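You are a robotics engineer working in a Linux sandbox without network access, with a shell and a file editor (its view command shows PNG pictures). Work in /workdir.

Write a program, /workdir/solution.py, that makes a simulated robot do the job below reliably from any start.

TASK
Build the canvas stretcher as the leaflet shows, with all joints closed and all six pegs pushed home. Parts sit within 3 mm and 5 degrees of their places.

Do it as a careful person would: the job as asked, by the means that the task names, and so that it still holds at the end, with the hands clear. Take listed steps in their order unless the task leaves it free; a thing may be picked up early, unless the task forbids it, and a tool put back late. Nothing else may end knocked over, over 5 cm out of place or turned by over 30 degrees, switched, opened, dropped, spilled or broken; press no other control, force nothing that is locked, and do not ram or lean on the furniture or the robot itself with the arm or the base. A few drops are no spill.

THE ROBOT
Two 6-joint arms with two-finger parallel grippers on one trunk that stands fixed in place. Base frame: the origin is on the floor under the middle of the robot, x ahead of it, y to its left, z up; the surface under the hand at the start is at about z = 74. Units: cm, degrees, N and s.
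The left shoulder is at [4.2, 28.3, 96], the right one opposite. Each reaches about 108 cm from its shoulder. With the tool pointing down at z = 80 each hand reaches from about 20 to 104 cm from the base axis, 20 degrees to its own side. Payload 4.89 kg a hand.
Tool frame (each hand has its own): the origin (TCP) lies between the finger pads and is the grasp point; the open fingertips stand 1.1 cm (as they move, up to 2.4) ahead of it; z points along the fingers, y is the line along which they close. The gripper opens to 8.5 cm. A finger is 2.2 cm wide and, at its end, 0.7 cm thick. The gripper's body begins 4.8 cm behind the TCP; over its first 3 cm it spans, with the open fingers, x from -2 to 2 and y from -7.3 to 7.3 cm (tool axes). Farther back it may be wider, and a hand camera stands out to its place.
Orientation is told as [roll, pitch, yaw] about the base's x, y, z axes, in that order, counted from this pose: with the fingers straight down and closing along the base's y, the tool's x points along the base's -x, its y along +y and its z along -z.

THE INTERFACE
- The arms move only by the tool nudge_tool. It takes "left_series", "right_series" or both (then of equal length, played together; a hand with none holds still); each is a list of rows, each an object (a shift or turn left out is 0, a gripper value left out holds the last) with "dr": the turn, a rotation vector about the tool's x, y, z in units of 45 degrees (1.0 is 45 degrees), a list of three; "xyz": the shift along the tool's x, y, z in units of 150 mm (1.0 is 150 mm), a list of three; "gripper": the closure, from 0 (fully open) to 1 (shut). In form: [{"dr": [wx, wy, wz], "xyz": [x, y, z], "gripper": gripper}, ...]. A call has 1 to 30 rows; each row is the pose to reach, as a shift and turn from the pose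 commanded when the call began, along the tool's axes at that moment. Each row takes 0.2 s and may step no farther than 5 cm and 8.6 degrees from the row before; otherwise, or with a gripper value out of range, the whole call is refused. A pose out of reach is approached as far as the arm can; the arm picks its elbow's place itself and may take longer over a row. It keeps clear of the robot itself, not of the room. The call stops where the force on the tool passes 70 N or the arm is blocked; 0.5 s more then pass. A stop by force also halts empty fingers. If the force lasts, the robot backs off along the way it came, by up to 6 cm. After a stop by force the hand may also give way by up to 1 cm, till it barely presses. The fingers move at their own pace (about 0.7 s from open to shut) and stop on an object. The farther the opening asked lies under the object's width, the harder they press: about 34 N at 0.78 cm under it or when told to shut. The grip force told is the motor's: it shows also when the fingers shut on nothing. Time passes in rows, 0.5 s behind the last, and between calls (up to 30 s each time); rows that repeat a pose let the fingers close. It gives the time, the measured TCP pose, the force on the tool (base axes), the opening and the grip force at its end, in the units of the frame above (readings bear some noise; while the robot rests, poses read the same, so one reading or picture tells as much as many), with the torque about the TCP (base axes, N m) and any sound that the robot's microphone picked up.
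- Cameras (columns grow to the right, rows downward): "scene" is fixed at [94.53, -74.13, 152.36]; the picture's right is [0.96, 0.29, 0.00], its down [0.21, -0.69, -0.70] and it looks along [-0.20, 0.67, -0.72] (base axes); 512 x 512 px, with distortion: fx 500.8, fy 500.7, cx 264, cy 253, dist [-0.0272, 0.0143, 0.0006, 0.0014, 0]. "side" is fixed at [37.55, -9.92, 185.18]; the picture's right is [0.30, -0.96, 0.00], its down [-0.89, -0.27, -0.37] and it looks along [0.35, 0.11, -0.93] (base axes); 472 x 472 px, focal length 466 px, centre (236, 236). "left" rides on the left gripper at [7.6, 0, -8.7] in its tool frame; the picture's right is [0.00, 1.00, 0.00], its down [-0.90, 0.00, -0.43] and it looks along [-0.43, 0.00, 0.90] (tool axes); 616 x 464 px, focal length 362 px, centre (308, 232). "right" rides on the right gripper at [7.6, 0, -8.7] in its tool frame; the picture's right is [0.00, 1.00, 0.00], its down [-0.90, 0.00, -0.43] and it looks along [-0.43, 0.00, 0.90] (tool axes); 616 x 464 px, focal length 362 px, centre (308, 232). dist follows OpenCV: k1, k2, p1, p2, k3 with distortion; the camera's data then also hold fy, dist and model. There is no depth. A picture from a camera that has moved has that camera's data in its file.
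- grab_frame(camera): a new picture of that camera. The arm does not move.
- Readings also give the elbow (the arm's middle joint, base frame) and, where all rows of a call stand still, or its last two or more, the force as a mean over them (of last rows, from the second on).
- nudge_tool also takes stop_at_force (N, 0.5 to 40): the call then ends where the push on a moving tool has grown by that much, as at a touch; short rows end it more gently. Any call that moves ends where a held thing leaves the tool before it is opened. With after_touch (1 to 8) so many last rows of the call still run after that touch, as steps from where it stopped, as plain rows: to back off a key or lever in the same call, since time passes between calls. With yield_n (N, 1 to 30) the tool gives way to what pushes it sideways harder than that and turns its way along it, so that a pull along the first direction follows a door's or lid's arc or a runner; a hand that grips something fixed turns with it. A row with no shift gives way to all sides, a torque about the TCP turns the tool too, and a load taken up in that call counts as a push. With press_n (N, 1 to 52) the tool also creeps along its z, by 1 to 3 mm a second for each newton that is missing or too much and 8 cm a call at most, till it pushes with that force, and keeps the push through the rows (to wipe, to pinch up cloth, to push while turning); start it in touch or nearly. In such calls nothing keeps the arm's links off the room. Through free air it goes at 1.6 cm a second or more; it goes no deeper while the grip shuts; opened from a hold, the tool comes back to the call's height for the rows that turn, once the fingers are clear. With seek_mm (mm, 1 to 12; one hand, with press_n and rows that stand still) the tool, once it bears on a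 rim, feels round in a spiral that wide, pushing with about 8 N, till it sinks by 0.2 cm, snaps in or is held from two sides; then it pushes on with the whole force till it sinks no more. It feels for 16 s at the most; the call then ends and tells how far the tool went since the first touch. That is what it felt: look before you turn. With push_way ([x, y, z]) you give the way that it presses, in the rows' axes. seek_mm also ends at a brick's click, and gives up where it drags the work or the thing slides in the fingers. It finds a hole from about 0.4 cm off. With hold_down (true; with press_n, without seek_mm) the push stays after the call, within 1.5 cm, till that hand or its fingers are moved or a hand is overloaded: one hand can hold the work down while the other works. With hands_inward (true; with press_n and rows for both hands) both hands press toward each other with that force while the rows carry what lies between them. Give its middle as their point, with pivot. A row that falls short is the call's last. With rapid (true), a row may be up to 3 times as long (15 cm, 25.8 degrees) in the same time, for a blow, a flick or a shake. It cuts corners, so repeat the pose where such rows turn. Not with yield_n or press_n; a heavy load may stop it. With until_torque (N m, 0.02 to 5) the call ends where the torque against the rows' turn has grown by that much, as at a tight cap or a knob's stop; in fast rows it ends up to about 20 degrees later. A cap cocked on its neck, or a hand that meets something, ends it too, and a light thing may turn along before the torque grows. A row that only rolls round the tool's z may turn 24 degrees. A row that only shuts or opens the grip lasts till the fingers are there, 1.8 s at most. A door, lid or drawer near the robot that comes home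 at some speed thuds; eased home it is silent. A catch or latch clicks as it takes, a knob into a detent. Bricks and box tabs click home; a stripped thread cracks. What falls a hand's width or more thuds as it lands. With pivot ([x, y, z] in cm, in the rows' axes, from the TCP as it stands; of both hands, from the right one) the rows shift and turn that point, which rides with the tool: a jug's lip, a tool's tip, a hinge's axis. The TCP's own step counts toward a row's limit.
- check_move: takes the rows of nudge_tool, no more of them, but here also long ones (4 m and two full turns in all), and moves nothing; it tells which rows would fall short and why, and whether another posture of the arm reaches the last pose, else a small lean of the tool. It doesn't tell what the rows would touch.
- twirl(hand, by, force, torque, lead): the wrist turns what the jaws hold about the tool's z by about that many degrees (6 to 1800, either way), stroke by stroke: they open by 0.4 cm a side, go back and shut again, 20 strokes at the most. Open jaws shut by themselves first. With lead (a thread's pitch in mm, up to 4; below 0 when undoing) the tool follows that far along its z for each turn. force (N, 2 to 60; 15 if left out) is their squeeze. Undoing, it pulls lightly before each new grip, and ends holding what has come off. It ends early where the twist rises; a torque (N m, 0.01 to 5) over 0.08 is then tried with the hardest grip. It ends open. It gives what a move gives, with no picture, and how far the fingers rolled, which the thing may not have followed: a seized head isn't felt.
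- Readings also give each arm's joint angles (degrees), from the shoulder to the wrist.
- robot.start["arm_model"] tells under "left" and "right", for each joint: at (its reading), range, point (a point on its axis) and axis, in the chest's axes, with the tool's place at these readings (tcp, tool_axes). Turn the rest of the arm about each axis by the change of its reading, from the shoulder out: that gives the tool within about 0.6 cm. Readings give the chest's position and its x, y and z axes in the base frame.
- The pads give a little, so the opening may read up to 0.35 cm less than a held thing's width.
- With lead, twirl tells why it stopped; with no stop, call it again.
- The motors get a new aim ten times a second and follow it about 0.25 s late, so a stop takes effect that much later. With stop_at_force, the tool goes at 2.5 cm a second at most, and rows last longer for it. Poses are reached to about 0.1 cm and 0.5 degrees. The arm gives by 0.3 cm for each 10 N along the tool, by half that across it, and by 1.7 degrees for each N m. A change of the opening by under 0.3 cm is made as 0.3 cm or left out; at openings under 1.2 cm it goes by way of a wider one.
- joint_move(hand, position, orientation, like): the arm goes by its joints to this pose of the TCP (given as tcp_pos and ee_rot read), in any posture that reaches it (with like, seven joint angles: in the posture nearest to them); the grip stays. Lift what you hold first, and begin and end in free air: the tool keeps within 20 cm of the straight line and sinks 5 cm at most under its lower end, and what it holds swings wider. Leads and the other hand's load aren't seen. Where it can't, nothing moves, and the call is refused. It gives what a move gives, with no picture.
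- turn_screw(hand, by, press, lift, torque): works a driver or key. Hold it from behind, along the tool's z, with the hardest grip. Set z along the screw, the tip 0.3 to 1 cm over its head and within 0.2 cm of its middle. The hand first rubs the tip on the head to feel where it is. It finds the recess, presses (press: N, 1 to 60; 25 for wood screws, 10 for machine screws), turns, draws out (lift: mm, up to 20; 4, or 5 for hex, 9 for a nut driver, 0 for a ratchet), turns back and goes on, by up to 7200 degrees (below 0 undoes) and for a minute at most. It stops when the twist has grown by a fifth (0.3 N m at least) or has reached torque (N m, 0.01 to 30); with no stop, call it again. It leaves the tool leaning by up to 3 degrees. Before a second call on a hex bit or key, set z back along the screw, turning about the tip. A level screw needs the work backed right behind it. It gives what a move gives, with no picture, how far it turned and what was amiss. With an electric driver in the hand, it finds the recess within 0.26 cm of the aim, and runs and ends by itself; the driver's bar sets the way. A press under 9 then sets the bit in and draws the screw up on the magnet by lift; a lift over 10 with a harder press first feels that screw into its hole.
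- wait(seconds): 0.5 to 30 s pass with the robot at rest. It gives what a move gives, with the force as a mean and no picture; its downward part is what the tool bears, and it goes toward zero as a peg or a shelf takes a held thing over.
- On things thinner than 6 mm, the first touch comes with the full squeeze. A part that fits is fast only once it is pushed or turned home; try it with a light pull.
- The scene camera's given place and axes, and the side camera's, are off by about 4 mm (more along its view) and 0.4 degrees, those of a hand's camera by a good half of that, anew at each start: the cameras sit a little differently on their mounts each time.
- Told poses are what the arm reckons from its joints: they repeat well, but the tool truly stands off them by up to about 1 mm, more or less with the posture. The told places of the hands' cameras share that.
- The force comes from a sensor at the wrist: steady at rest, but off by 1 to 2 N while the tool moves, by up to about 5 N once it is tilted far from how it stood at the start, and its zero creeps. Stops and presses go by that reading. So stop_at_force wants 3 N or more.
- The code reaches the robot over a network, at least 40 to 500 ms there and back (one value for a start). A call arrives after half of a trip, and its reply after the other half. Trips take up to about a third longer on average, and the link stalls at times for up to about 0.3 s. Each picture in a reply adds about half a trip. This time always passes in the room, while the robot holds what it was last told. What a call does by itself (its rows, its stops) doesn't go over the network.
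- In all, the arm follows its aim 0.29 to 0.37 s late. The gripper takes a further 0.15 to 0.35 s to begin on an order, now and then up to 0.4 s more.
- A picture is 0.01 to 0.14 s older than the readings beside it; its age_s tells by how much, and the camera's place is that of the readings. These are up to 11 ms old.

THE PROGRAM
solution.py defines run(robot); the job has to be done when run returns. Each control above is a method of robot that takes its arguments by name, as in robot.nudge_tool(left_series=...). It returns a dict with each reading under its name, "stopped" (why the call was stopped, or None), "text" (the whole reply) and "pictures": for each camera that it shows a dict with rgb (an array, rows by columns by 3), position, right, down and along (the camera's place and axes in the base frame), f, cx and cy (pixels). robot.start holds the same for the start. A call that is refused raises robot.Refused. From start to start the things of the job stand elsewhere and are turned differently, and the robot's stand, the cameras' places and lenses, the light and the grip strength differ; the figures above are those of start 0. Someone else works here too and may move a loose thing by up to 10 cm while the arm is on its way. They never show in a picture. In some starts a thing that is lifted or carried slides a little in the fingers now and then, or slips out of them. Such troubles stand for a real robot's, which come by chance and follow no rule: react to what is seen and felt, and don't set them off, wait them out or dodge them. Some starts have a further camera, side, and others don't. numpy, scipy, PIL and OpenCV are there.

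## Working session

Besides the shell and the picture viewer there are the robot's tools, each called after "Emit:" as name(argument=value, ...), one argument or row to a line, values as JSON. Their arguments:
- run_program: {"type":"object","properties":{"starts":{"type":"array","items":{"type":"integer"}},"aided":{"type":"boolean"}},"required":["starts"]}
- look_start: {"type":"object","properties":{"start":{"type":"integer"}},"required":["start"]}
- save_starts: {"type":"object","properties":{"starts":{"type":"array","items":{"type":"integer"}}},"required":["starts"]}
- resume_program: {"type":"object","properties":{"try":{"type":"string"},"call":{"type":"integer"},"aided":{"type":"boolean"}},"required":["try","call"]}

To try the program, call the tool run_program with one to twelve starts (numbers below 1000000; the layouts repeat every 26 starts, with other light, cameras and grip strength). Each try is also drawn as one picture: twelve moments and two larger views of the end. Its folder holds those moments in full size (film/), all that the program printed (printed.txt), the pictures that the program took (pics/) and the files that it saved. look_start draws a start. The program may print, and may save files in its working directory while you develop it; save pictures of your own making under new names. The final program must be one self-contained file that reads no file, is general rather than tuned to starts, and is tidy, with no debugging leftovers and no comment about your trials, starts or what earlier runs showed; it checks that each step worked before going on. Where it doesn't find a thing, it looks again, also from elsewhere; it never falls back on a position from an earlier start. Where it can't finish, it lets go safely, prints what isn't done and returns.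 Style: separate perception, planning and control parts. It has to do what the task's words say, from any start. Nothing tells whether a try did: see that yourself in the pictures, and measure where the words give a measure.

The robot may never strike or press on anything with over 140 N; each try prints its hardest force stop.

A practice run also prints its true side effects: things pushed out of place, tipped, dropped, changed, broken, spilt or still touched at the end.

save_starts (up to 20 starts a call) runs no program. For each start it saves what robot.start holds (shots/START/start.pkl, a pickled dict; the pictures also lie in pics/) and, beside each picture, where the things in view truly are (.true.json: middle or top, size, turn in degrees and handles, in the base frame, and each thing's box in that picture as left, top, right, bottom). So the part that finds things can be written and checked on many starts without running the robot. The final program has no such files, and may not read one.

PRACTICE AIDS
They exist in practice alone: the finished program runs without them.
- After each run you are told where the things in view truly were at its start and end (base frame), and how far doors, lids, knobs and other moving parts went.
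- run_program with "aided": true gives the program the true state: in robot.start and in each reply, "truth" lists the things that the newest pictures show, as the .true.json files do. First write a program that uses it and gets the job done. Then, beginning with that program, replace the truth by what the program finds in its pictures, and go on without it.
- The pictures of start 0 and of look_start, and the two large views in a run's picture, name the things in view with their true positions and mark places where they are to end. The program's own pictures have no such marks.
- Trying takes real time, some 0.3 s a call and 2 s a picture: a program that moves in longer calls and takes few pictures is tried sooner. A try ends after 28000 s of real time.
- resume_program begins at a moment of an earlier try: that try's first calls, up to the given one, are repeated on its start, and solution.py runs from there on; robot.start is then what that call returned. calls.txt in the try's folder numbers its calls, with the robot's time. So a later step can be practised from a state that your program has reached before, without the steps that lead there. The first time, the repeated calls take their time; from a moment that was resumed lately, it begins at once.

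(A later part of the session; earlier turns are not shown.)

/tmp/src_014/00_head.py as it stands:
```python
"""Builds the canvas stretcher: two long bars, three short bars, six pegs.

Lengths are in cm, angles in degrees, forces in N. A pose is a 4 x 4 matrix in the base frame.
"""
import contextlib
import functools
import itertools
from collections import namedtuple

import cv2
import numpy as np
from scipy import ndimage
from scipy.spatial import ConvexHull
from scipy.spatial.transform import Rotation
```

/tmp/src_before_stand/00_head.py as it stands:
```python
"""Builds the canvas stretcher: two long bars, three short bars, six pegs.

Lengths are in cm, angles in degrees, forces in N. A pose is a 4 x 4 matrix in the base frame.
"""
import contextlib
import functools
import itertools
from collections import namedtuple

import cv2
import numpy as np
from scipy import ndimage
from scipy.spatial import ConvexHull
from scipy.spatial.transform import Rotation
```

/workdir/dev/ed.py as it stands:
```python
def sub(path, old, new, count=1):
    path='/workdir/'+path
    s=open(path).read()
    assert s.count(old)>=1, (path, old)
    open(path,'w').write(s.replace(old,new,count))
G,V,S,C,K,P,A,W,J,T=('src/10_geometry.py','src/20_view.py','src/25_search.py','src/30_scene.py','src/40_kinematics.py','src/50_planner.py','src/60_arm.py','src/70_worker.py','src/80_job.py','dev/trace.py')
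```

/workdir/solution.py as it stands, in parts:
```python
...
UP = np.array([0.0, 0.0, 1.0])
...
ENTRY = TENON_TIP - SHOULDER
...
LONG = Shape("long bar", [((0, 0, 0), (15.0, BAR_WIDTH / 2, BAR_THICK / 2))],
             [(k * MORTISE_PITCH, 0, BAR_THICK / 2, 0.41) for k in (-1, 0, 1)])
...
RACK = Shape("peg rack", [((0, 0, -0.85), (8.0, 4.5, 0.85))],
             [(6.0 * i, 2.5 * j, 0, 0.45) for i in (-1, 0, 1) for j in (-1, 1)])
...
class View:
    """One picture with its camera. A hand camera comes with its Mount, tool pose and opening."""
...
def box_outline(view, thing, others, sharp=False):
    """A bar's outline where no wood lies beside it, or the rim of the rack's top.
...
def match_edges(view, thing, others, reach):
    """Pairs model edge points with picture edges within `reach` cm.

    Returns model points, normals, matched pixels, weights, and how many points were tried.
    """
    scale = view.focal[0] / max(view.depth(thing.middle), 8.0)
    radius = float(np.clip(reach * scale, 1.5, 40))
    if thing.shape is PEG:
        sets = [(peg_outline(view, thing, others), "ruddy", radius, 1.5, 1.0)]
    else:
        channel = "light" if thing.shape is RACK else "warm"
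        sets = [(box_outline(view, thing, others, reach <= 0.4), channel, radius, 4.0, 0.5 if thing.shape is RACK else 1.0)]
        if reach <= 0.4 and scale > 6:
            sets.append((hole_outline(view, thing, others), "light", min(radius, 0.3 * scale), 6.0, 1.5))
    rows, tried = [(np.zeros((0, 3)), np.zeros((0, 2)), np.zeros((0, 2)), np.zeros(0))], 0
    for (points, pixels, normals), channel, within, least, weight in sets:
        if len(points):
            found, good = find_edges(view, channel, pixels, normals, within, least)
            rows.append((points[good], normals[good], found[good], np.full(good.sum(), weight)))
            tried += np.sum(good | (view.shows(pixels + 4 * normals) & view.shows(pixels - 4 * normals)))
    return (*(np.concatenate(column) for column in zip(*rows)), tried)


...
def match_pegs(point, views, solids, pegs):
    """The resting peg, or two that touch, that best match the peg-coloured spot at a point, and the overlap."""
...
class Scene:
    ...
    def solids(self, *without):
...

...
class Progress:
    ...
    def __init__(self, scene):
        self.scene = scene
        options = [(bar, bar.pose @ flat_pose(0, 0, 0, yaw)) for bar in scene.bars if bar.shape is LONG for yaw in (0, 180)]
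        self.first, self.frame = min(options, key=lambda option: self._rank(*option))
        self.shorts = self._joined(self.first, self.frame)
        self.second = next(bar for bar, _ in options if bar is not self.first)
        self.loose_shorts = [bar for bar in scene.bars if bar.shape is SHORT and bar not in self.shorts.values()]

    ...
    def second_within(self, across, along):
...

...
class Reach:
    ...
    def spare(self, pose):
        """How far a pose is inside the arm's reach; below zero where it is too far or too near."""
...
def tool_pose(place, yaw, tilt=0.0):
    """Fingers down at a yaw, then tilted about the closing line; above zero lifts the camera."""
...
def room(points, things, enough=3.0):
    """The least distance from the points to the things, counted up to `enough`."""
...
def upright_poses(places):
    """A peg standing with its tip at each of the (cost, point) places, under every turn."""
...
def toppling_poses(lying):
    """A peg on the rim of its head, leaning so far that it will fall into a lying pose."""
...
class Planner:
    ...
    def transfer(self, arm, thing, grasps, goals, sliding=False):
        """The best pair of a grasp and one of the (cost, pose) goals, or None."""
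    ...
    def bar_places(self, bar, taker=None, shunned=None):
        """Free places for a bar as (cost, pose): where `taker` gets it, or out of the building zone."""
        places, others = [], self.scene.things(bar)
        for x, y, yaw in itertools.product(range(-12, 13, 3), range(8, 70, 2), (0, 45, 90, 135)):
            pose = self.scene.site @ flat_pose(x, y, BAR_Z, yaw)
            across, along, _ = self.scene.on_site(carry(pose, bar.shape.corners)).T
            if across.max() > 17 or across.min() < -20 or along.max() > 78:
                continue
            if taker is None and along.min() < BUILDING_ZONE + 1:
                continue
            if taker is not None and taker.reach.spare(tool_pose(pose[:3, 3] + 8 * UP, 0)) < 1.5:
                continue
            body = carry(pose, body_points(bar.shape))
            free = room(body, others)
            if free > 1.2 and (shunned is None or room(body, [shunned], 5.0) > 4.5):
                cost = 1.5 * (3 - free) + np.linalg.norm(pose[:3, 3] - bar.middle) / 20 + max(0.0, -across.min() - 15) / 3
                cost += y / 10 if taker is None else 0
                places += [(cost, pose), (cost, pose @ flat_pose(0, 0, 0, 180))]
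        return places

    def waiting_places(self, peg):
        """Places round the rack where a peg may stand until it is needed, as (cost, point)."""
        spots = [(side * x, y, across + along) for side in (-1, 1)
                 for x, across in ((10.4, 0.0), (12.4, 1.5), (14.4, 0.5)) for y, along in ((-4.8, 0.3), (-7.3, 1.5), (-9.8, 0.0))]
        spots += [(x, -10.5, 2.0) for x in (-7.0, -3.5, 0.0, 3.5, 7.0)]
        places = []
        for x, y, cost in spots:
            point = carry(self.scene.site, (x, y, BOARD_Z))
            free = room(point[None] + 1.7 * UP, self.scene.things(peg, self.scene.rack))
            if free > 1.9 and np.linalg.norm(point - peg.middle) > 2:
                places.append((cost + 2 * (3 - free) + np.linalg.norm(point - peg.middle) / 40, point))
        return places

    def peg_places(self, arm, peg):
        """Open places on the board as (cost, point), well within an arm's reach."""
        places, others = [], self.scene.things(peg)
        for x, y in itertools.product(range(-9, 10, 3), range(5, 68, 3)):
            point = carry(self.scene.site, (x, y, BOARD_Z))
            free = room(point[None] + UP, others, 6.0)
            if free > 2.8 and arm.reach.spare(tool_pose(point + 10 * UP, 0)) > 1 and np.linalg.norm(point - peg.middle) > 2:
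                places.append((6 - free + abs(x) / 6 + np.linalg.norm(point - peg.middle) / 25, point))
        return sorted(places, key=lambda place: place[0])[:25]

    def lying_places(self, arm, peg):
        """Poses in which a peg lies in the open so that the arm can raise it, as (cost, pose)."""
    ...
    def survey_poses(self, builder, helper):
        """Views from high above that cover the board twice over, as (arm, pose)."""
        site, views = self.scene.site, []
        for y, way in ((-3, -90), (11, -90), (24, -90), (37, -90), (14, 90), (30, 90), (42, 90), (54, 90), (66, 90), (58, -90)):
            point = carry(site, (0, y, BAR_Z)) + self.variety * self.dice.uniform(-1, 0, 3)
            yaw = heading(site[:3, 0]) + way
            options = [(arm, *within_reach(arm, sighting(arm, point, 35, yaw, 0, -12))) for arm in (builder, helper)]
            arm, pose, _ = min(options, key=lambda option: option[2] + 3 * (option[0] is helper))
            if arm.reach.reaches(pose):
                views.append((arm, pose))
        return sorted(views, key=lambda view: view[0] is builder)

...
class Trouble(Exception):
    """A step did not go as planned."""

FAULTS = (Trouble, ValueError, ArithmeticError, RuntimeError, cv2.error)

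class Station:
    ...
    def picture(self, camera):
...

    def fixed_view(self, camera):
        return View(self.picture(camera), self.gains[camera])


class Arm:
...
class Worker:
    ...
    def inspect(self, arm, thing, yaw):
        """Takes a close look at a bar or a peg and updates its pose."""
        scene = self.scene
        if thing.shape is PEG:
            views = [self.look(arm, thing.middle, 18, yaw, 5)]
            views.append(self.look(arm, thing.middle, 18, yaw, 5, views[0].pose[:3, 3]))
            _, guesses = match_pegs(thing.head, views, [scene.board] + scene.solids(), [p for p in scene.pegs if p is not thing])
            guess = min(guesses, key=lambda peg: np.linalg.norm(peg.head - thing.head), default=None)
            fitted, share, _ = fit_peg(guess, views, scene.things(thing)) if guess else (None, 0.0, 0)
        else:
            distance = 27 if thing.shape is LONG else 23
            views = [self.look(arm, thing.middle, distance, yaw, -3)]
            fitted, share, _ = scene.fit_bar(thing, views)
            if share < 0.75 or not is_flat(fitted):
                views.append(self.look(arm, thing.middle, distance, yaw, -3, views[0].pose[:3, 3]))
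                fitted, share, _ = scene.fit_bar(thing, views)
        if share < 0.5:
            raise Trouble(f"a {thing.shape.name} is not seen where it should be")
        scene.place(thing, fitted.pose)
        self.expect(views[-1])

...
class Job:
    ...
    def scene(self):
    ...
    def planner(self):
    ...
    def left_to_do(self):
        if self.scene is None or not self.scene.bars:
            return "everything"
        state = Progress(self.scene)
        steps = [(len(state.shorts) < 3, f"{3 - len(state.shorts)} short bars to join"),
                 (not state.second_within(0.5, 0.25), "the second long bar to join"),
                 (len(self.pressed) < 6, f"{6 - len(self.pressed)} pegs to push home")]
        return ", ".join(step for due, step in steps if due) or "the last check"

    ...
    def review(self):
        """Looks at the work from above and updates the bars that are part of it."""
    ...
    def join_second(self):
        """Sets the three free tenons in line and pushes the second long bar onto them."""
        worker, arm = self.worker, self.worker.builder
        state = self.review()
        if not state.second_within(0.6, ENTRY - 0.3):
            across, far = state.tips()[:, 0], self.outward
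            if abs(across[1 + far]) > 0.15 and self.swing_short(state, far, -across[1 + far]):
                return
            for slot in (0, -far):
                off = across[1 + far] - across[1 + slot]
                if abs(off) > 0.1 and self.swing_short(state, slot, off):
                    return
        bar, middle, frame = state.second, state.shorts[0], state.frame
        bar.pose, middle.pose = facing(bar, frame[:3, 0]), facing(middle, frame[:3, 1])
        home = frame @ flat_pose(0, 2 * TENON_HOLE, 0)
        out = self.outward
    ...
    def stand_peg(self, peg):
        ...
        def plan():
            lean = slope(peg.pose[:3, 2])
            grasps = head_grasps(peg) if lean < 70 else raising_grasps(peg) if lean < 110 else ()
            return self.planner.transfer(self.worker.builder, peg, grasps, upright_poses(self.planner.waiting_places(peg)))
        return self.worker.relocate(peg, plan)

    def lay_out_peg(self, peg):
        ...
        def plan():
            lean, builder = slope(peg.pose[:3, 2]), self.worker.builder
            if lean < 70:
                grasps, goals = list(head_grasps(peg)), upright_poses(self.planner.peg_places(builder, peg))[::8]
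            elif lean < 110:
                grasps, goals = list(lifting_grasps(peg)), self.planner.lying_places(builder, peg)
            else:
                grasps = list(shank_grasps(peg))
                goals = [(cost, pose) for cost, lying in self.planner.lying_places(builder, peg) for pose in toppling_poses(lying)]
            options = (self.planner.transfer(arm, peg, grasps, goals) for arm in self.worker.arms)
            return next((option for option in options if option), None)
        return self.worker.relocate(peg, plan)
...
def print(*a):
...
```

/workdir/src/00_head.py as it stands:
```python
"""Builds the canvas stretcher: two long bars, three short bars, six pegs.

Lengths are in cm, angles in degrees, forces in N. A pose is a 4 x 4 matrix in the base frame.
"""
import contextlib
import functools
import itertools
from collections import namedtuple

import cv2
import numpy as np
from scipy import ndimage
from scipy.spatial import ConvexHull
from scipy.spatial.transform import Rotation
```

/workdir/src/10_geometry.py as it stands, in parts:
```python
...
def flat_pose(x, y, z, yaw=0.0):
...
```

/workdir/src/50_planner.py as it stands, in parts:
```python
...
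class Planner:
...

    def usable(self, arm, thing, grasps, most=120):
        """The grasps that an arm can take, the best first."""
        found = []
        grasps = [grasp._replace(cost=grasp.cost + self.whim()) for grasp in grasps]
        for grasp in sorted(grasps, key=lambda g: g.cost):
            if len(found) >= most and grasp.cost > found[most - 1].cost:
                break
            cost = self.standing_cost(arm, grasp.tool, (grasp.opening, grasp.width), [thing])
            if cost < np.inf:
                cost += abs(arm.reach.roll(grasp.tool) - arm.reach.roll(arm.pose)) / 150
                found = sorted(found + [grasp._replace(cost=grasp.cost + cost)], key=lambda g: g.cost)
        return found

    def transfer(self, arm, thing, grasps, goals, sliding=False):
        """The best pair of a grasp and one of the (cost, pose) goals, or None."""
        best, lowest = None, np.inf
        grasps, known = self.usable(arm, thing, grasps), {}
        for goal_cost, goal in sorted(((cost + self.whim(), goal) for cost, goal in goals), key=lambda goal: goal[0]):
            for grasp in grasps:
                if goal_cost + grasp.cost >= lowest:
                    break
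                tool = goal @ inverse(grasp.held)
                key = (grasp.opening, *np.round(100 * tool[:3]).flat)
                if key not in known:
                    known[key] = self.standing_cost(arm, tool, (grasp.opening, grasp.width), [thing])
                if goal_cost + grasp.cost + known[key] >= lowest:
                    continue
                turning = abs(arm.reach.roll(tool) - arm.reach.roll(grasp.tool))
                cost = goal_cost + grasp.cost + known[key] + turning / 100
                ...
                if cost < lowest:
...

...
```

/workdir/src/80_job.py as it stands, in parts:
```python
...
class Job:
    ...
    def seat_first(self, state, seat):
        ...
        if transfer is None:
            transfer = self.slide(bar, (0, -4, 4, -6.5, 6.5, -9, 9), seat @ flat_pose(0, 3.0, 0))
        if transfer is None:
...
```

View /workdir/view/a.png

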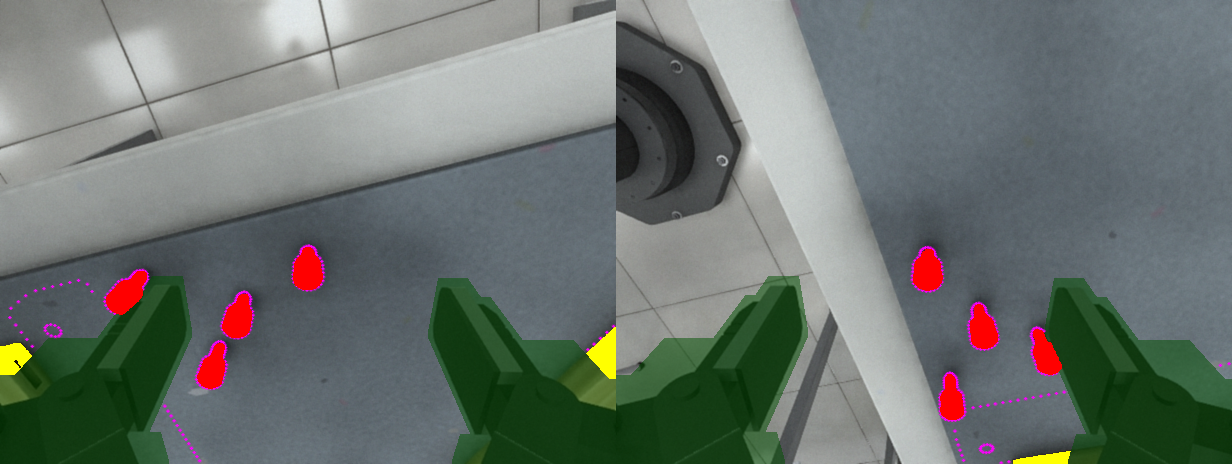

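```bash
cd /workdir; grep -A7 "survey #43" runs/036_start151/log.txt | cut -c1-120; cd dev; cat > /tmp/e.py <<'E'
from ed import *
sub(P,'''    def usable(self, arm, thing, grasps, most=120):
        """The grasps that an arm can take, the best first."""
''','''    def usable(self, arm, thing, grasps, most):
        """The grasps that an arm can take, the best first, and not many more than `most`."""
''')
sub(P,'''        grasps, known = self.usable(arm, thing, grasps), {}
''','''        grasps, known = self.usable(arm, thing, grasps, 120 if len(goals) > 2 else 500), {}
''')
sub(J,'''(0, -4, 4, -6.5, 6.5, -9, 9), seat @ flat_pose(0, 3.0, 0))''','''(0, -4, 4, -6.5, 6.5, -9, 9), seat @ flat_pose(0, 2.4, 0))''')
E
PYTHONPATH=.:$PYTHONPATH python /tmp/e.py; grep -n "usable(" ../src/*.py ../dev/*.py | cut -c1-140; cat ../src/25_search.py; sed -n 1,60p ../src/10_geometry.py
```

```text
 111 < survey #43 
          peg rack[84.02 -37.95 76.60 yaw -0.10]
          long bar[87.07 -30.96 75.80 yaw 0.19]
          long bar[88.29 -0.02 75.80 yaw 138.85]
          short bar[83.71 35.99 75.80 yaw 92.21]
          short bar[94.00 29.00 75.80 yaw 89.95]
          short bar[77.00 26.28 75.80 yaw 88.82]
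          [ 72.3 -15.1  76.3]/0 [ 70.4 -10.9  76.3]/0 [ 75.3 -17.7  76.3]/0 [ 69.5 -20.   76.3]/0 [ 94.4 -43.3  76.3]/0 
../src/50_planner.py:208:    def usable(self, arm, thing, grasps, most):
../src/50_planner.py:224:        grasps, known = self.usable(arm, thing, grasps, 120 if len(goals) > 2 else 500), {}


# ======================================================================================
# Perception: searching the pictures for rack, bars and pegs
# ======================================================================================

class Plan:
    """A level grid of cells, for maps made from pictures."""

    def __init__(self, frame, x_range, y_range, cell):
        self.frame, self.cell = frame, cell
        x, y = np.meshgrid(np.arange(*x_range, cell), np.arange(*y_range, cell))
        self.points = carry(frame, np.stack([x, y, np.zeros_like(x)], -1))

    def draw(self, view, image, height):
        """The image as it lies on a level plane, and which cells the view shows."""
        points = self.points * (1, 1, 0) + height * UP
        pixels = view.project(points)
        return view.sample(image, pixels), view.shows(pixels) & (view.depth(points) > 5)

    def stencil(self, radius, yaw):
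        """The cells round a middle one, in the axes of a thing turned by yaw against the grid."""
        steps = np.arange(-int(radius / self.cell), int(radius / self.cell) + 1) * self.cell
        x, y = np.meshgrid(steps, steps)
        return np.stack([x, y, np.zeros_like(x)], -1) @ turn(UP, yaw)

    def pose_at(self, index, height, yaw):
        x, y, _ = self.points.reshape(-1, 3)[index]
        return flat_pose(x, y, height, heading(self.frame[:3, 0]) + yaw)


def correlate(image, kernel):
    return cv2.filter2D(image.astype(np.float32), -1, kernel.astype(np.float32), borderType=cv2.BORDER_CONSTANT)


def find_rack(view):
    """The best match in a view for a light plate with six holes on a dark ground, and its score."""
    plan = Plan(np.eye(4), (0, 115), (-105, 105), 0.45)
    light, shown = plan.draw(view, np.log(view.channels["light"] + 8), RACK_Z)
    best = (-1.0, None)
    for yaw in range(0, 180, 6):
        x, y, _ = np.moveaxis(plan.stencil(11.5, yaw), -1, 0)
        outside = np.maximum(np.abs(x) - 8.0, np.abs(y) - 4.5)
        to_hole = np.min([np.hypot(x - hole[0], y - hole[1]) for hole in RACK.holes], axis=0)
        plate, holes = (outside < -0.4) & (to_hole > 1.0), to_hole < 0.45
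        ground = (outside > 0.9) & (outside < 2.2)
        mean = correlate(light, plate / plate.sum())
        spread = np.sqrt(np.maximum(correlate(light ** 2, plate / plate.sum()) - mean ** 2, 0))
        score = np.minimum(mean - correlate(light, ground / ground.sum()),
                           1.5 * (mean - correlate(light, holes / holes.sum()))) - 2 * spread
        score[correlate(shown, plate / plate.sum()) < 0.97] = -1
        index = int(np.argmax(score))
        if score.flat[index] > best[0]:
            best = (float(score.flat[index]), Thing(RACK, plan.pose_at(index, RACK_Z, yaw)))
    return best


def track_rack(rack, views, others):
    """The rack fitted anew, searched for nearby if it is no longer where it was."""
    views = sorted(views, key=lambda view: np.linalg.norm(view.pose[:3, 3] - rack.middle))[:3]
    fits = [fit_thing(rack, views, others, reaches=COARSE)]
    for score, found in map(find_rack, views) if fits[0][1] < 0.5 else ():
        if score > 0.15 and np.linalg.norm(found.middle - rack.middle) < 15:
            fits.append(fit_thing(Thing(RACK, facing(found, rack.pose[:3, 0])), views, reaches=COARSE))
    best, share, _ = max(fits, key=lambda fit: fit[1])
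    return laid_flat(best) if share > 0.3 else rack


def toward_board(rack, view):
    """The rack's pose with its y pointing along the dark board."""
    def darkness(pose):
        pixels = view.project(carry(pose, [(x, y, -1.7) for x in range(-12, 13, 2) for y in range(9, 20)]))
        shown = view.shows(pixels)
        return -np.median(view.sample(view.channels["light"], pixels[shown])) if shown.any() else -255.0
    return max((rack.pose, rack.pose @ flat_pose(0, 0, 0, 180)), key=darkness)


def vote(plan, views, masks, height, blind=None):
    """For each cell, the share of the views showing it whose mask is set there, and their number."""
    total, count = np.zeros(plan.points.shape[:2]), np.zeros(plan.points.shape[:2])
    for i, (view, mask) in enumerate(zip(views, masks)):
        values, shown = plan.draw(view, mask, height)
        if blind is not None:
            shown &= plan.draw(view, blind[i], height)[0] < 0.5
        total += values * shown
        count += shown
    return total / np.maximum(count, 1), count


def dark_spots(view):
    """How much darker each pixel is than the wood round it."""
    light = np.log(view.channels["light"] + 8)
    return np.clip(cv2.morphologyEx(light, cv2.MORPH_BLACKHAT, np.ones((13, 13), np.uint8)), 0, 0.7)


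def find_bars(views, board):
    """Rough places of the two long and three short bars, each with a score near 1 for a clear find."""
    plan = Plan(board.pose, (-36, 36), (-64, 64), 0.3)
    top = BOARD_Z + BAR_THICK - 0.2
    share, count = vote(plan, views, [v.wood for v in views], top, [v.brown for v in views])
    wood = np.where(count > 0, np.clip(4 * share - 2.6, -1, 1), 0)
    dark, _ = vote(plan, views, [dark_spots(v) for v in views], top)
    allowed = board.distance(plan.points) < 9.0
    bars = []
    for shape, number in ((LONG, 2), (SHORT, 3)):
        kernels = []
        for yaw in range(0, 180, 3):
            cells = plan.stencil(16.5, yaw)
            away = shape.distance(cells)
            inside, border = away < -0.1, (away > 0.3) & (away < 1.1)
            holes = np.min([np.linalg.norm(cells[..., :2] - h[:2], axis=-1) for h in shape.holes], axis=0) < 0.4
            kernels.append((yaw, inside / inside.sum(), border / border.sum(), holes / holes.sum()))
        for _ in range(number):
            best = (-np.inf, None)
            for yaw, inside, border, holes in kernels:
                score = (correlate(wood, inside) - 0.5 * correlate(wood > 0, border)
                         + 0.4 * correlate(dark * (wood != 0), holes))
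                index = int(np.argmax(np.where(allowed, score, -np.inf)))
                if score.flat[index] > best[0]:
                    best = (float(score.flat[index]), Thing(shape, plan.pose_at(index, BAR_Z, yaw)))
            bars.append(best)
            wood[best[1].distance(plan.points * (1, 1, 0) + BAR_Z * UP) < 0.25] = 0
    return bars


def laid_flat(thing):
    """The rack or a bar as it would lie flat on the board."""
    height = RACK_Z if thing.shape is RACK else BAR_Z
    return Thing(thing.shape, flat_pose(*thing.middle[:2], height, heading(thing.pose[:3, 0])))


def fit_loose_bar(bar, views, others, board):
    """Fits a bar as lying flat, unless it is seen to lean over the board's edge or to lie on something."""
    flat = fit_thing(laid_flat(bar), views, others, ON_LEVEL, COARSE)
    x, y, _ = np.abs(carry(inverse(board.pose), flat[0].middle))
    at_edge = x > BOARD_WIDTH / 2 - 1.0 or y > BOARD_LENGTH / 2 - 1.0
    if flat[1] > (0.9 if at_edge else 0.75):
        return flat
    twists = ([(0, 0, -0.3, roll, 0, 0) for roll in (-20, 20)] + [(0, 0, -BOARD_THICK, 0, 0, 0)] if at_edge
              else [(0, 0, 1.0, 0, pitch, 0) for pitch in (-5, 5)] + [(0, 0, BAR_THICK, 0, 0, 0)])
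    starts = [bar.pose] + [laid_flat(bar).pose @ from_twist(np.array(twist)) for twist in twists]
    fits = [fit_thing(Thing(bar.shape, start), views, others, ANY_POSE, COARSE) for start in starts]
    for fit in sorted(fits, key=lambda fit: -fit[1]):
        twist = to_twist(inverse(laid_flat(fit[0]).pose) @ fit[0].pose)
        askew = abs(twist[2]) > 0.3 or abs(twist[3]) > 8 or abs(twist[4]) > 1.5
        sunk = carry(fit[0].pose, bar.shape.corners)[:, 2].min() < (TABLE_Z if at_edge else BOARD_Z) - 0.5
        if not sunk and fit[1] > flat[1] + (0.1 if at_edge else 0.2):
            return fit if askew else flat
    return flat


PEG_SLICES = [PEG_HEAD_RINGS[::4], np.r_[circle(SHANK_RADIUS, 1.6, 8), circle(SHANK_RADIUS, 0.9, 8)],
              np.r_[circle(SHANK_RADIUS, 0.9, 8), circle(SHANK_RADIUS, 0.3, 8), circle(0.24, 0.0, 8)]]


class Patch:
    """The part of a view round one peg-coloured spot."""

    def __init__(self, view, point, solids, pegs):
        self.view = view
        half = int(3.4 * view.focal[0] / view.depth(point))
        self.corner = np.round(view.project(point)).astype(int) - half
        pixels = np.stack(np.meshgrid(*[np.arange(2 * half + 1)] * 2), -1) + self.corner
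        self.usable = view.shows(pixels)
        self.behind = np.full(self.usable.shape, np.inf)
        for thing in solids:
            if thing.distance(point) < 6:
                entry = thing.ray_entry(view.pose[:3, 3], view.rays(pixels))
                self.behind = np.minimum(self.behind, entry.reshape(self.usable.shape))
        for peg in pegs:
            if np.linalg.norm(peg.middle - point) < 9:
                self.usable &= ~ndimage.binary_dilation(self.render(peg.pose), iterations=2)
        labels, _ = ndimage.label((view.sample(view.brown, pixels) > 0.5) & self.usable)
        near = labels[np.linalg.norm(pixels - self.corner - half, axis=-1) < 0.25 * half]
        self.spot = np.isin(labels, near[near > 0])

    def render(self, pose):
        picture = np.zeros(self.usable.shape, bool)
        for rings in PEG_SLICES:
            points, layer = carry(pose, rings), np.zeros(self.usable.shape, np.uint8)
            pixels = np.clip(16 * (self.view.project(points) - self.corner), -1e5, 1e5).astype(np.int32)
            cv2.fillConvexPoly(layer, cv2.convexHull(pixels), 1, shift=4)
            picture |= (layer > 0) & (self.behind > self.view.depth(points.mean(0)) - 0.35)
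        return picture & self.usable

    def compare(self, pose):
        """The overlap of a peg at this pose with the spot, and the level shift that centres it."""
        picture = self.render(pose)
        if not picture.any():
            return 0.0, np.zeros(3)
        middles = [np.argwhere(mask).mean(0)[::-1] + self.corner for mask in (self.spot, picture)]
        seen, drawn = self.view.on_plane(middles, carry(pose, (0, 0, 2.0))[2])
        return self.overlap(picture), seen - drawn

    def overlap(self, picture):
        return (picture & self.spot).sum() / max((picture | self.spot).sum(), 1)

    def cover(self, pose, shifts, taken):
        """For each level shift of a peg, how much of the spot it adds to `taken`, less what it gets wrong."""
        gain = np.where(taken | ~self.usable, 0.0, np.where(self.spot, 1.0, -1.5))
        middle = carry(pose, (0, 0, 2.0))
        offsets = self.view.project(middle + shifts) - self.view.project(middle)
        scores = correlate(gain, self.render(pose)) / self.spot.sum()
        return self.view.sample(scores, offsets + len(gain) // 2, cv2.BORDER_CONSTANT)


def peg_guesses(point, solids):
    """The ways a peg may rest near a place: on its tip, on its head, on its side, or in a hole."""
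    floors = {round(top_at(point + 0.9 * level(yaw), solids), 1) for yaw in range(0, 360, 60)}
    for floor in floors:
        place = point * (1, 1, 0) + floor * UP
        yield peg_pose(place + (PEG_LENGTH - PEG_HEAD / 2) * UP, UP)
        yield peg_pose(place + PEG_HEAD / 2 * UP, -UP)
        for yaw in range(0, 360, 20):
            yield peg_pose(place + PEG_RADIUS * UP + 0.4 * level(yaw), level(yaw))
    for hole in (hole for thing in solids if thing.shape in (RACK, LONG) for hole in thing.holes):
        if np.linalg.norm((hole - point)[:2]) < 1.2:
            for proud in (0.0, 0.5, 1.0):
                yield peg_pose(hole + (proud + PEG_HEAD / 2) * UP, UP)


def match_pair(patches, guesses):
    """The two pegs that together best match a spot, and their overlap with it."""
    shifts = Plan(np.eye(4), (-2.4, 2.5), (-2.4, 2.5), 0.12).points.reshape(-1, 3)

    def ranked(taken):
        scores = [sum(patch.cover(pose, shifts, mask) for patch, mask in zip(patches, taken)) for pose in guesses]
        order = np.argsort([-score.max() for score in scores])
        return [shifted(guesses[i], shifts[np.argmax(scores[i])]) for i in order]

    def beside(pose):
        others = ranked([patch.render(pose) for patch in patches])
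        apart = (p for p in others if np.linalg.norm(Thing(PEG, p).head - Thing(PEG, pose).head) > 1.1)
        return next(apart, others[0])

    def overlap(pair):
        return float(np.mean([patch.overlap(patch.render(pair[0]) | patch.render(pair[1])) for patch in patches]))

    seconds = [beside(first) for first in ranked([np.zeros_like(patch.spot) for patch in patches])[:4]]
    pair = max(((beside(second), second) for second in seconds), key=overlap)
    return overlap(pair), [Thing(PEG, pose) for pose in pair]


def match_pegs(point, views, solids, pegs):
    """The resting peg, or two that touch, that best match the peg-coloured spot at a point, and the overlap."""
    views = [v for v in views if v.unhidden(point[None], solids)[0]]
    patches = [Patch(v, point, solids, pegs) for v in sorted(views, key=lambda v: v.depth(point))[:4]]
    patches = [patch for patch in patches if patch.spot.sum() > 12]
    guesses, best = list(peg_guesses(point, solids)), (0.0, [])
    for pose in guesses if patches else ():
        for _ in range(2):
            pose = shifted(pose, np.median([patch.compare(pose)[1] for patch in patches], axis=0))
        overlap = float(np.mean([patch.compare(pose)[0] for patch in patches]))
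        if overlap > best[0]:
            best = (overlap, [Thing(PEG, pose)])
    if 0 < best[0] < 0.65 and np.median([p.render(best[1][0].pose).sum() / p.spot.sum() for p in patches]) < 0.75:
        pair = match_pair(patches, guesses)
        best = pair if pair[0] > best[0] + 0.12 else best
    return best


def fit_peg(peg, views, others):
    """Fits a peg as it was guessed to rest, unless two or more pictures show it leaning."""
    lying = abs(peg.pose[2, 2]) < 0.5
    spread = (2.0, 0.003, 2.0, 0.01, 20.0, 0.01) if lying else (2.0, 2.0, 0.003, 0.01, 0.01, 0.01)
    resting = fit_thing(peg, views, others, spread, (0.3, 0.15, 0.1))
    if len(views) < 2 or resting[1] > 0.85:
        return resting
    free = fit_thing(resting[0], views, others, (1.0, 1.0, 1.0, 20.0, 20.0, 0.01), (0.4, 0.3, 0.15, 0.1))
    return free if free[1] > resting[1] + 0.1 else resting


def fit_held_peg(peg, view):
    """Fits a peg between the finger pads: shifted along them, and turned only where that is clearly seen."""
    axis, closing = peg.pose[:3, 2], view.tool[:3, 1]
    side = unit(np.cross(closing, axis))
    start = Thing(PEG, make_pose(peg.pose[:3, 3], np.c_[side, np.cross(axis, side), axis]))
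    kept, turned = (fit_thing(start, [view], (), (0.3, 0.05, 0.05, 0.01, freedom, 0.01))[0] for freedom in (0.01, 5.0))
    return turned if difference(start.pose, turned.pose)[1] > 3.0 else kept


def find_pegs(views, board, solids):
    """Up to six pegs, from the places where the views agree on peg colour."""
    plan = Plan(board.pose, (-30, 32), (-64, 60), 0.25)
    seeds = []
    for height in np.arange(TABLE_Z + 0.6, RACK_Z + 2.5, 0.55):
        share, count = vote(plan, views, [v.brown for v in views], height)
        strength = cv2.GaussianBlur(share * count / (count + 0.5), (0, 0), 1.8)
        for row, column in np.argwhere((strength == ndimage.maximum_filter(strength, 7)) & (strength > 0.3)):
            seeds.append((strength[row, column], plan.points[row, column] * (1, 1, 0) + height * UP))
    found, tried = [], []
    for _, seed in sorted(seeds, key=lambda seed: -seed[0]):
        pegs = [peg for _, peg in found]
        if len(tried) < 14 and all(np.linalg.norm((seed - place)[:2]) > 1.2 for place in tried):
            tried.append(seed)
            overlap, matched = match_pegs(seed, views, solids, pegs)
            found += [(overlap, peg) for peg in matched
                      if overlap > 0.45 and all(np.linalg.norm(peg.head - other.head) > 1.0 for other in pegs)]
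    return [peg for _, peg in sorted(found, key=lambda pair: -pair[0])[:6]]

# ======================================================================================
# Geometry and the sizes of things
# ======================================================================================

UP = np.array([0.0, 0.0, 1.0])
TOOL_DOWN = np.diag([-1.0, 1.0, -1.0])

TABLE_Z = 74.0
BOARD_LENGTH, BOARD_WIDTH, BOARD_THICK = 88.0, 32.0, 0.9
BAR_WIDTH, BAR_THICK = 3.4, 1.8
BOARD_Z = TABLE_Z + BOARD_THICK
BAR_Z, RACK_Z, RACK_OFFSET = BOARD_Z + BAR_THICK / 2, BOARD_Z + 1.7, 37.0
MORTISE_PITCH = 13.3
SHOULDER, TENON_HOLE, TENON_TIP = 8.6, 10.3, 11.75
ENTRY = TENON_TIP - SHOULDER
PEG_LENGTH, PEG_HEAD, PEG_RADIUS, SHANK_RADIUS = 2.8, 1.2, 0.7, 0.39


def unit(v):
    v = np.asarray(v, float)
    return v / np.maximum(np.linalg.norm(v, axis=-1, keepdims=True), 1e-12)


def cross(a, b):
    return np.array([a[1] * b[2] - a[2] * b[1], a[2] * b[0] - a[0] * b[2], a[0] * b[1] - a[1] * b[0]])


def turn(axis, degrees):
    return Rotation.from_rotvec(unit(axis) * np.radians(degrees)).as_matrix()


def make_pose(place=(0, 0, 0), axes=None):
    pose = np.eye(4)
    pose[:3, 3] = place
    if axes is not None:
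        pose[:3, :3] = axes
    return pose


def flat_pose(x, y, z, yaw=0.0):
    return make_pose((x, y, z), turn(UP, yaw))


def inverse(pose):
    return make_pose(-pose[:3, :3].T @ pose[:3, 3], pose[:3, :3].T)


def carry(pose, points):
    return np.asarray(points, float) @ pose[:3, :3].T + pose[:3, 3]


def shifted(pose, by):
    """The pose moved by a vector given in the base frame."""
    return make_pose(by) @ pose


def from_twist(twist):
    return make_pose(twist[:3], Rotation.from_rotvec(twist[3:], degrees=True).as_matrix())
```

```bash
cd /workdir; dev/build.sh; awk 'length>120 {print FILENAME":"FNR": "length}' src/*.py; python - <<'E'
import ast,re,collections
src=open('/workdir/solution.py').read(); t=ast.parse(src)
names=[]
for n in ast.walk(t):
    if isinstance(n,(ast.FunctionDef,ast.ClassDef)): names.append(n.name)
for n in t.body:
    if isinstance(n,ast.Assign):
        for x in ast.walk(n):
            if isinstance(x,ast.Name) and isinstance(x.ctx,ast.Store): names.append(x.id)
cnt=collections.Counter(re.findall(r'\w+',src))
print('used once:',[n for n in names if cnt[n]<2 and not n.startswith('__')])
for f in ast.walk(t):
    if isinstance(f,ast.FunctionDef):
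        st={x.id for x in ast.walk(f) if isinstance(x,ast.Name) and isinstance(x.ctx,ast.Store)}|{a.arg for a in f.args.args}
        ld={x.id for x in ast.walk(f) if isinstance(x,ast.Name) and isinstance(x.ctx,ast.Load)}
        u=st-ld-{'_','self'}
        if u: print(f.name,u)
attrs=collections.Counter(x.attr for x in ast.walk(t) if isinstance(x,ast.Attribute) and isinstance(x.ctx,ast.Load))
print('attr never read',{x.attr for x in ast.walk(t) if isinstance(x,ast.Attribute) and isinstance(x.ctx,ast.Store)}-set(attrs))
E
grep -n -i "rack" src/80_job.py src/70_worker.py | grep '"""'; grep -n "#" solution.py | grep -v "# ====" | cut -c1-130
```

```text
2410 solution.py
src/20_view.py:229: 124
src/30_scene.py:137: 124
src/50_planner.py:260: 122
src/50_planner.py:268: 130
src/50_planner.py:284: 124
src/50_planner.py:371: 128
src/70_worker.py:179: 129
src/80_job.py:361: 123
src/80_job.py:374: 131
used once: ['fixed_view']
attr never read set()
src/80_job.py:169:        """Lays the first long bar, with any short bars that are in it, against the rack."""
src/80_job.py:346:        """Stands one of the pegs beside the rack, or takes a step toward that. False if nothing can be done."""
src/80_job.py:365:        """Moves a peg to an open place from which it can be stood in the rack."""
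src/70_worker.py:66:        """Finds the rack, picks the arm that builds there, and measures its camera."""
src/70_worker.py:85:        """Likely places of the rack: first from the start's pictures, then from a sweep of each hand."""
18:# Geometry and the sizes of things
232:# Perception: pictures, and models fitted to their edges
550:# Perception: searching the pictures for rack, bars and pegs
849:# Perception: what is known of the scene, and how far the work has come
1055:# Planning: what the arms reach
1125:# Planning: grasps, places and viewpoints
1510:# Control: the arms
1628:# Control: looking, taking and putting down
1645:    # ---- moving through free air
1687:    # ---- looking
1818:    # ---- taking and putting down
1951:# Control: the steps of the leaflet
2024:    # ---- things that cannot be taken as they lie
2056:    # ---- bars
2140:            # A dragged short bar trails askew in its mortise; going too far and back sets it square.
2290:    # ---- pegs
```

```bash
cd /workdir/dev; cat > /tmp/e.py <<'E'
from ed import *
sub(V,'''        sets = [(box_outline(view, thing, others, reach <= 0.4), channel, radius, 4.0, 0.5 if thing.shape is RACK else 1.0)]
''','''        sets = [(box_outline(view, thing, others, reach <= 0.4), channel, radius, 4.0, weight)]
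''')
sub(V,'''        channel = "light" if thing.shape is RACK else "warm"
''','''        channel, weight = ("light", 0.5) if thing.shape is RACK else ("warm", 1.0)
''')
sub(C,'''        options = [(bar, bar.pose @ flat_pose(0, 0, 0, yaw)) for bar in scene.bars if bar.shape is LONG for yaw in (0, 180)]
''','''        options = [(bar, bar.pose @ flat_pose(0, 0, 0, yaw))
                   for bar in scene.bars if bar.shape is LONG for yaw in (0, 180)]
''')
sub(P,'''                cost = 1.5 * (3 - free) + np.linalg.norm(pose[:3, 3] - bar.middle) / 20 + max(0.0, -across.min() - 15) / 3
                cost += y / 10 if taker is None else 0
''','''                cost = 1.5 * (3 - free) + np.linalg.norm(pose[:3, 3] - bar.middle) / 20
                cost += max(0.0, -across.min() - 15) / 3 + (y / 10 if taker is None else 0)
''')
sub(P,'''                 for x, across in ((10.4, 0.0), (12.4, 1.5), (14.4, 0.5)) for y, along in ((-4.8, 0.3), (-7.3, 1.5), (-9.8, 0.0))]
''','''                 for x, across in ((10.4, 0.0), (12.4, 1.5), (14.4, 0.5))
                 for y, along in ((-4.8, 0.3), (-7.3, 1.5), (-9.8, 0.0))]
''')
sub(P,'''            free = room(point[None] + UP, others, 6.0)
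            if free > 2.8 and arm.reach.spare(tool_pose(point + 10 * UP, 0)) > 1 and np.linalg.norm(point - peg.middle) > 2:
                places.append((6 - free + abs(x) / 6 + np.linalg.norm(point - peg.middle) / 25, point))
''','''            free, away = room(point[None] + UP, others, 6.0), np.linalg.norm(point - peg.middle)
            if free > 2.8 and away > 2 and arm.reach.spare(tool_pose(point + 10 * UP, 0)) > 1:
                places.append((6 - free + abs(x) / 6 + away / 25, point))
''')
sub(P,'''        for y, way in ((-3, -90), (11, -90), (24, -90), (37, -90), (14, 90), (30, 90), (42, 90), (54, 90), (66, 90), (58, -90)):
''','''        for y, way in ((-3, -90), (11, -90), (24, -90), (37, -90),
                       (14, 90), (30, 90), (42, 90), (54, 90), (66, 90), (58, -90)):
''')
sub(W,'''            _, guesses = match_pegs(thing.head, views, [scene.board] + scene.solids(), [p for p in scene.pegs if p is not thing])
''','''            others = [peg for peg in scene.pegs if peg is not thing]
            _, guesses = match_pegs(thing.head, views, [scene.board] + scene.solids(), others)
''')
sub(J,'''            return self.planner.transfer(self.worker.builder, peg, grasps, upright_poses(self.planner.waiting_places(peg)))
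''','''            goals = upright_poses(self.planner.waiting_places(peg))
            return self.planner.transfer(self.worker.builder, peg, grasps, goals)
''')
sub(J,'''                goals = [(cost, pose) for cost, lying in self.planner.lying_places(builder, peg) for pose in toppling_poses(lying)]
''','''                goals = [(cost, pose) for cost, lying in self.planner.lying_places(builder, peg)
                         for pose in toppling_poses(lying)]
''')
sub(J,'''from which it can be stood in the rack.''','''from which the building hand can stand it up.''')
sub(J,'''        state = self.review()
        if not state.second_within(0.6, ENTRY - 0.3):
''','''        state = self.review()
        if len(state.shorts) < 3:
            raise Trouble("a short bar has come out of its mortise")
        if not state.second_within(0.6, ENTRY - 0.3):
''')
sub(J,'''or "the last check"''','''or "the check that the frame is closed and square"''')
sub(A,'''
    def fixed_view(self, camera):
        return View(self.picture(camera), self.gains[camera])
''','')
sub(A,'FAULTS = (Trouble, ValueError, ArithmeticError, RuntimeError, cv2.error)','FAULTS = (Trouble, ValueError, LookupError, ArithmeticError, RuntimeError, cv2.error)')
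E
PYTHONPATH=.:$PYTHONPATH python /tmp/e.py; cd ..; cat > /tmp/h.py <<'E'
p='/workdir/src/00_head.py'; s=open(p).read()
s=s.replace('''six pegs.

Lengths''','''six pegs.

The hand cameras find the peg rack, the bars and the pegs. The pegs are stood aside, the first long
bar is laid against the rack as a backstop, the short bars and the second long bar are pushed on,
and the pegs are set and pressed home. Each step is checked by sight or touch; after any trouble
the board is surveyed anew and the work goes on from what is seen.

Lengths''').rstrip('\n')+'\n'
open(p,'w').write(s)
E
python /tmp/h.py; awk 'length>120 {print FILENAME":"FNR": "length}' src/*.py; dev/build.sh; sed -n 1,28p solution.py; (timeout 560 python dev/dry.py 1 3 5 7 9 10 11 13 15 17 19 21 23 25 > /tmp/d1.txt 2>&1 &  timeout 560 python dev/dry.py -s 0.25 52 54 56 58 60 62 64 66 68 70 72 74 76 > /tmp/d2.txt 2>&1; wait); cat /tmp/d1.txt /tmp/d2.txt | cut -c1-220; dev/build.sh dev/trace.py
```

```text
2419 solution.py
"""Builds the canvas stretcher: two long bars, three short bars, six pegs.

The hand cameras find the peg rack, the bars and the pegs. The pegs are stood aside, the first long
bar is laid against the rack as a backstop, the short bars and the second long bar are pushed on,
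and the pegs are set and pressed home. Each step is checked by sight or touch; after any trouble
the board is surveyed anew and the work goes on from what is seen.

Lengths are in cm, angles in degrees, forces in N. A pose is a 4 x 4 matrix in the base frame.
"""
import contextlib
import functools
import itertools
from collections import namedtuple

import cv2
import numpy as np
from scipy import ndimage
from scipy.spatial import ConvexHull
from scipy.spatial.transform import Rotation

# ======================================================================================
# Geometry and the sizes of things
# ======================================================================================

UP = np.array([0.0, 0.0, 1.0])
TOOL_DOWN = np.diag([-1.0, 1.0, -1.0])

TABLE_Z = 74.0
1 OK cpu 7 {'stand_peg': 4, 'park': 1} {} []
3 OK cpu 7 {'stand_peg': 5} {} []
5 OK cpu 7 {'stand_peg': 4, 'park': 2, 'nudge': 1} {} []
7 OK cpu 8 {'stand_peg': 5, 'park': 2, 'nudge': 1} {} []
9 OK cpu 7 {'stand_peg': 4} {} []
10 OK cpu 8 {'stand_peg': 5, 'park': 1} {} []
11 OK cpu 9 {'stand_peg': 5, 'lay_out_peg': 1, 'park': 1} {} []
13 OK cpu 8 {'stand_peg': 6} {} []
15 OK cpu 8 {'stand_peg': 6, 'park': 1} {} []
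17 OK cpu 7 {'stand_peg': 5} {} []
19 OK cpu 9 {'stand_peg': 5, 'park': 3, 'nudge': 1, 'clear_round': 1} {} []
21 OK cpu 9 {'stand_peg': 6, 'lay_out_peg': 1, 'park': 1} {} []
23 OK cpu 8 {'stand_peg': 6} {} []
25 OK cpu 8 {'stand_peg': 4, 'park': 1} {} []
52 OK cpu 11 {'stand_peg': 6, 'lay_out_peg': 3, 'park': 1} {'slip': 5} []
54 FAIL 1 pegs to push home cpu 27 {'stand_peg': 5, 'lay_out_peg': 3, 'park': 2, 'nudge': 1} {'slip': 9, 'no peg can be brought to the next hole': 12} []
56 OK cpu 17 {'stand_peg': 14, 'lay_out_peg': 6, 'park': 1, 'nudge': 3} {'slip': 9} []
58 OK cpu 12 {'stand_peg': 8, 'lay_out_peg': 2} {'slip': 4} []
60 OK cpu 12 {'stand_peg': 10, 'lay_out_peg': 4} {'slip': 6} []
62 OK cpu 10 {'stand_peg': 7, 'park': 1} {'slip': 3} []
64 OK cpu 15 {'stand_peg': 12, 'lay_out_peg': 6, 'park': 2} {'slip': 8} []
66 OK cpu 16 {'stand_peg': 10, 'lay_out_peg': 4, 'nudge': 1} {'slip': 11} ['LOAD HITS bring [ 73.2 -30.6  78.7]']
68 OK cpu 11 {'stand_peg': 6, 'park': 1, 'lay_out_peg': 1} {'slip': 5} []
70 OK cpu 11 {'stand_peg': 7, 'park': 2, 'lay_out_peg': 2, 'nudge': 2} {'slip': 6} []
72 OK cpu 15 {'stand_peg': 9, 'lay_out_peg': 3, 'park': 1} {'slip': 8} []
74 OK cpu 8 {'stand_peg': 6} {'slip': 2} []
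76 OK cpu 9 {'stand_peg': 4, 'park': 1} {'slip': 3} []
2508 solution.py
```

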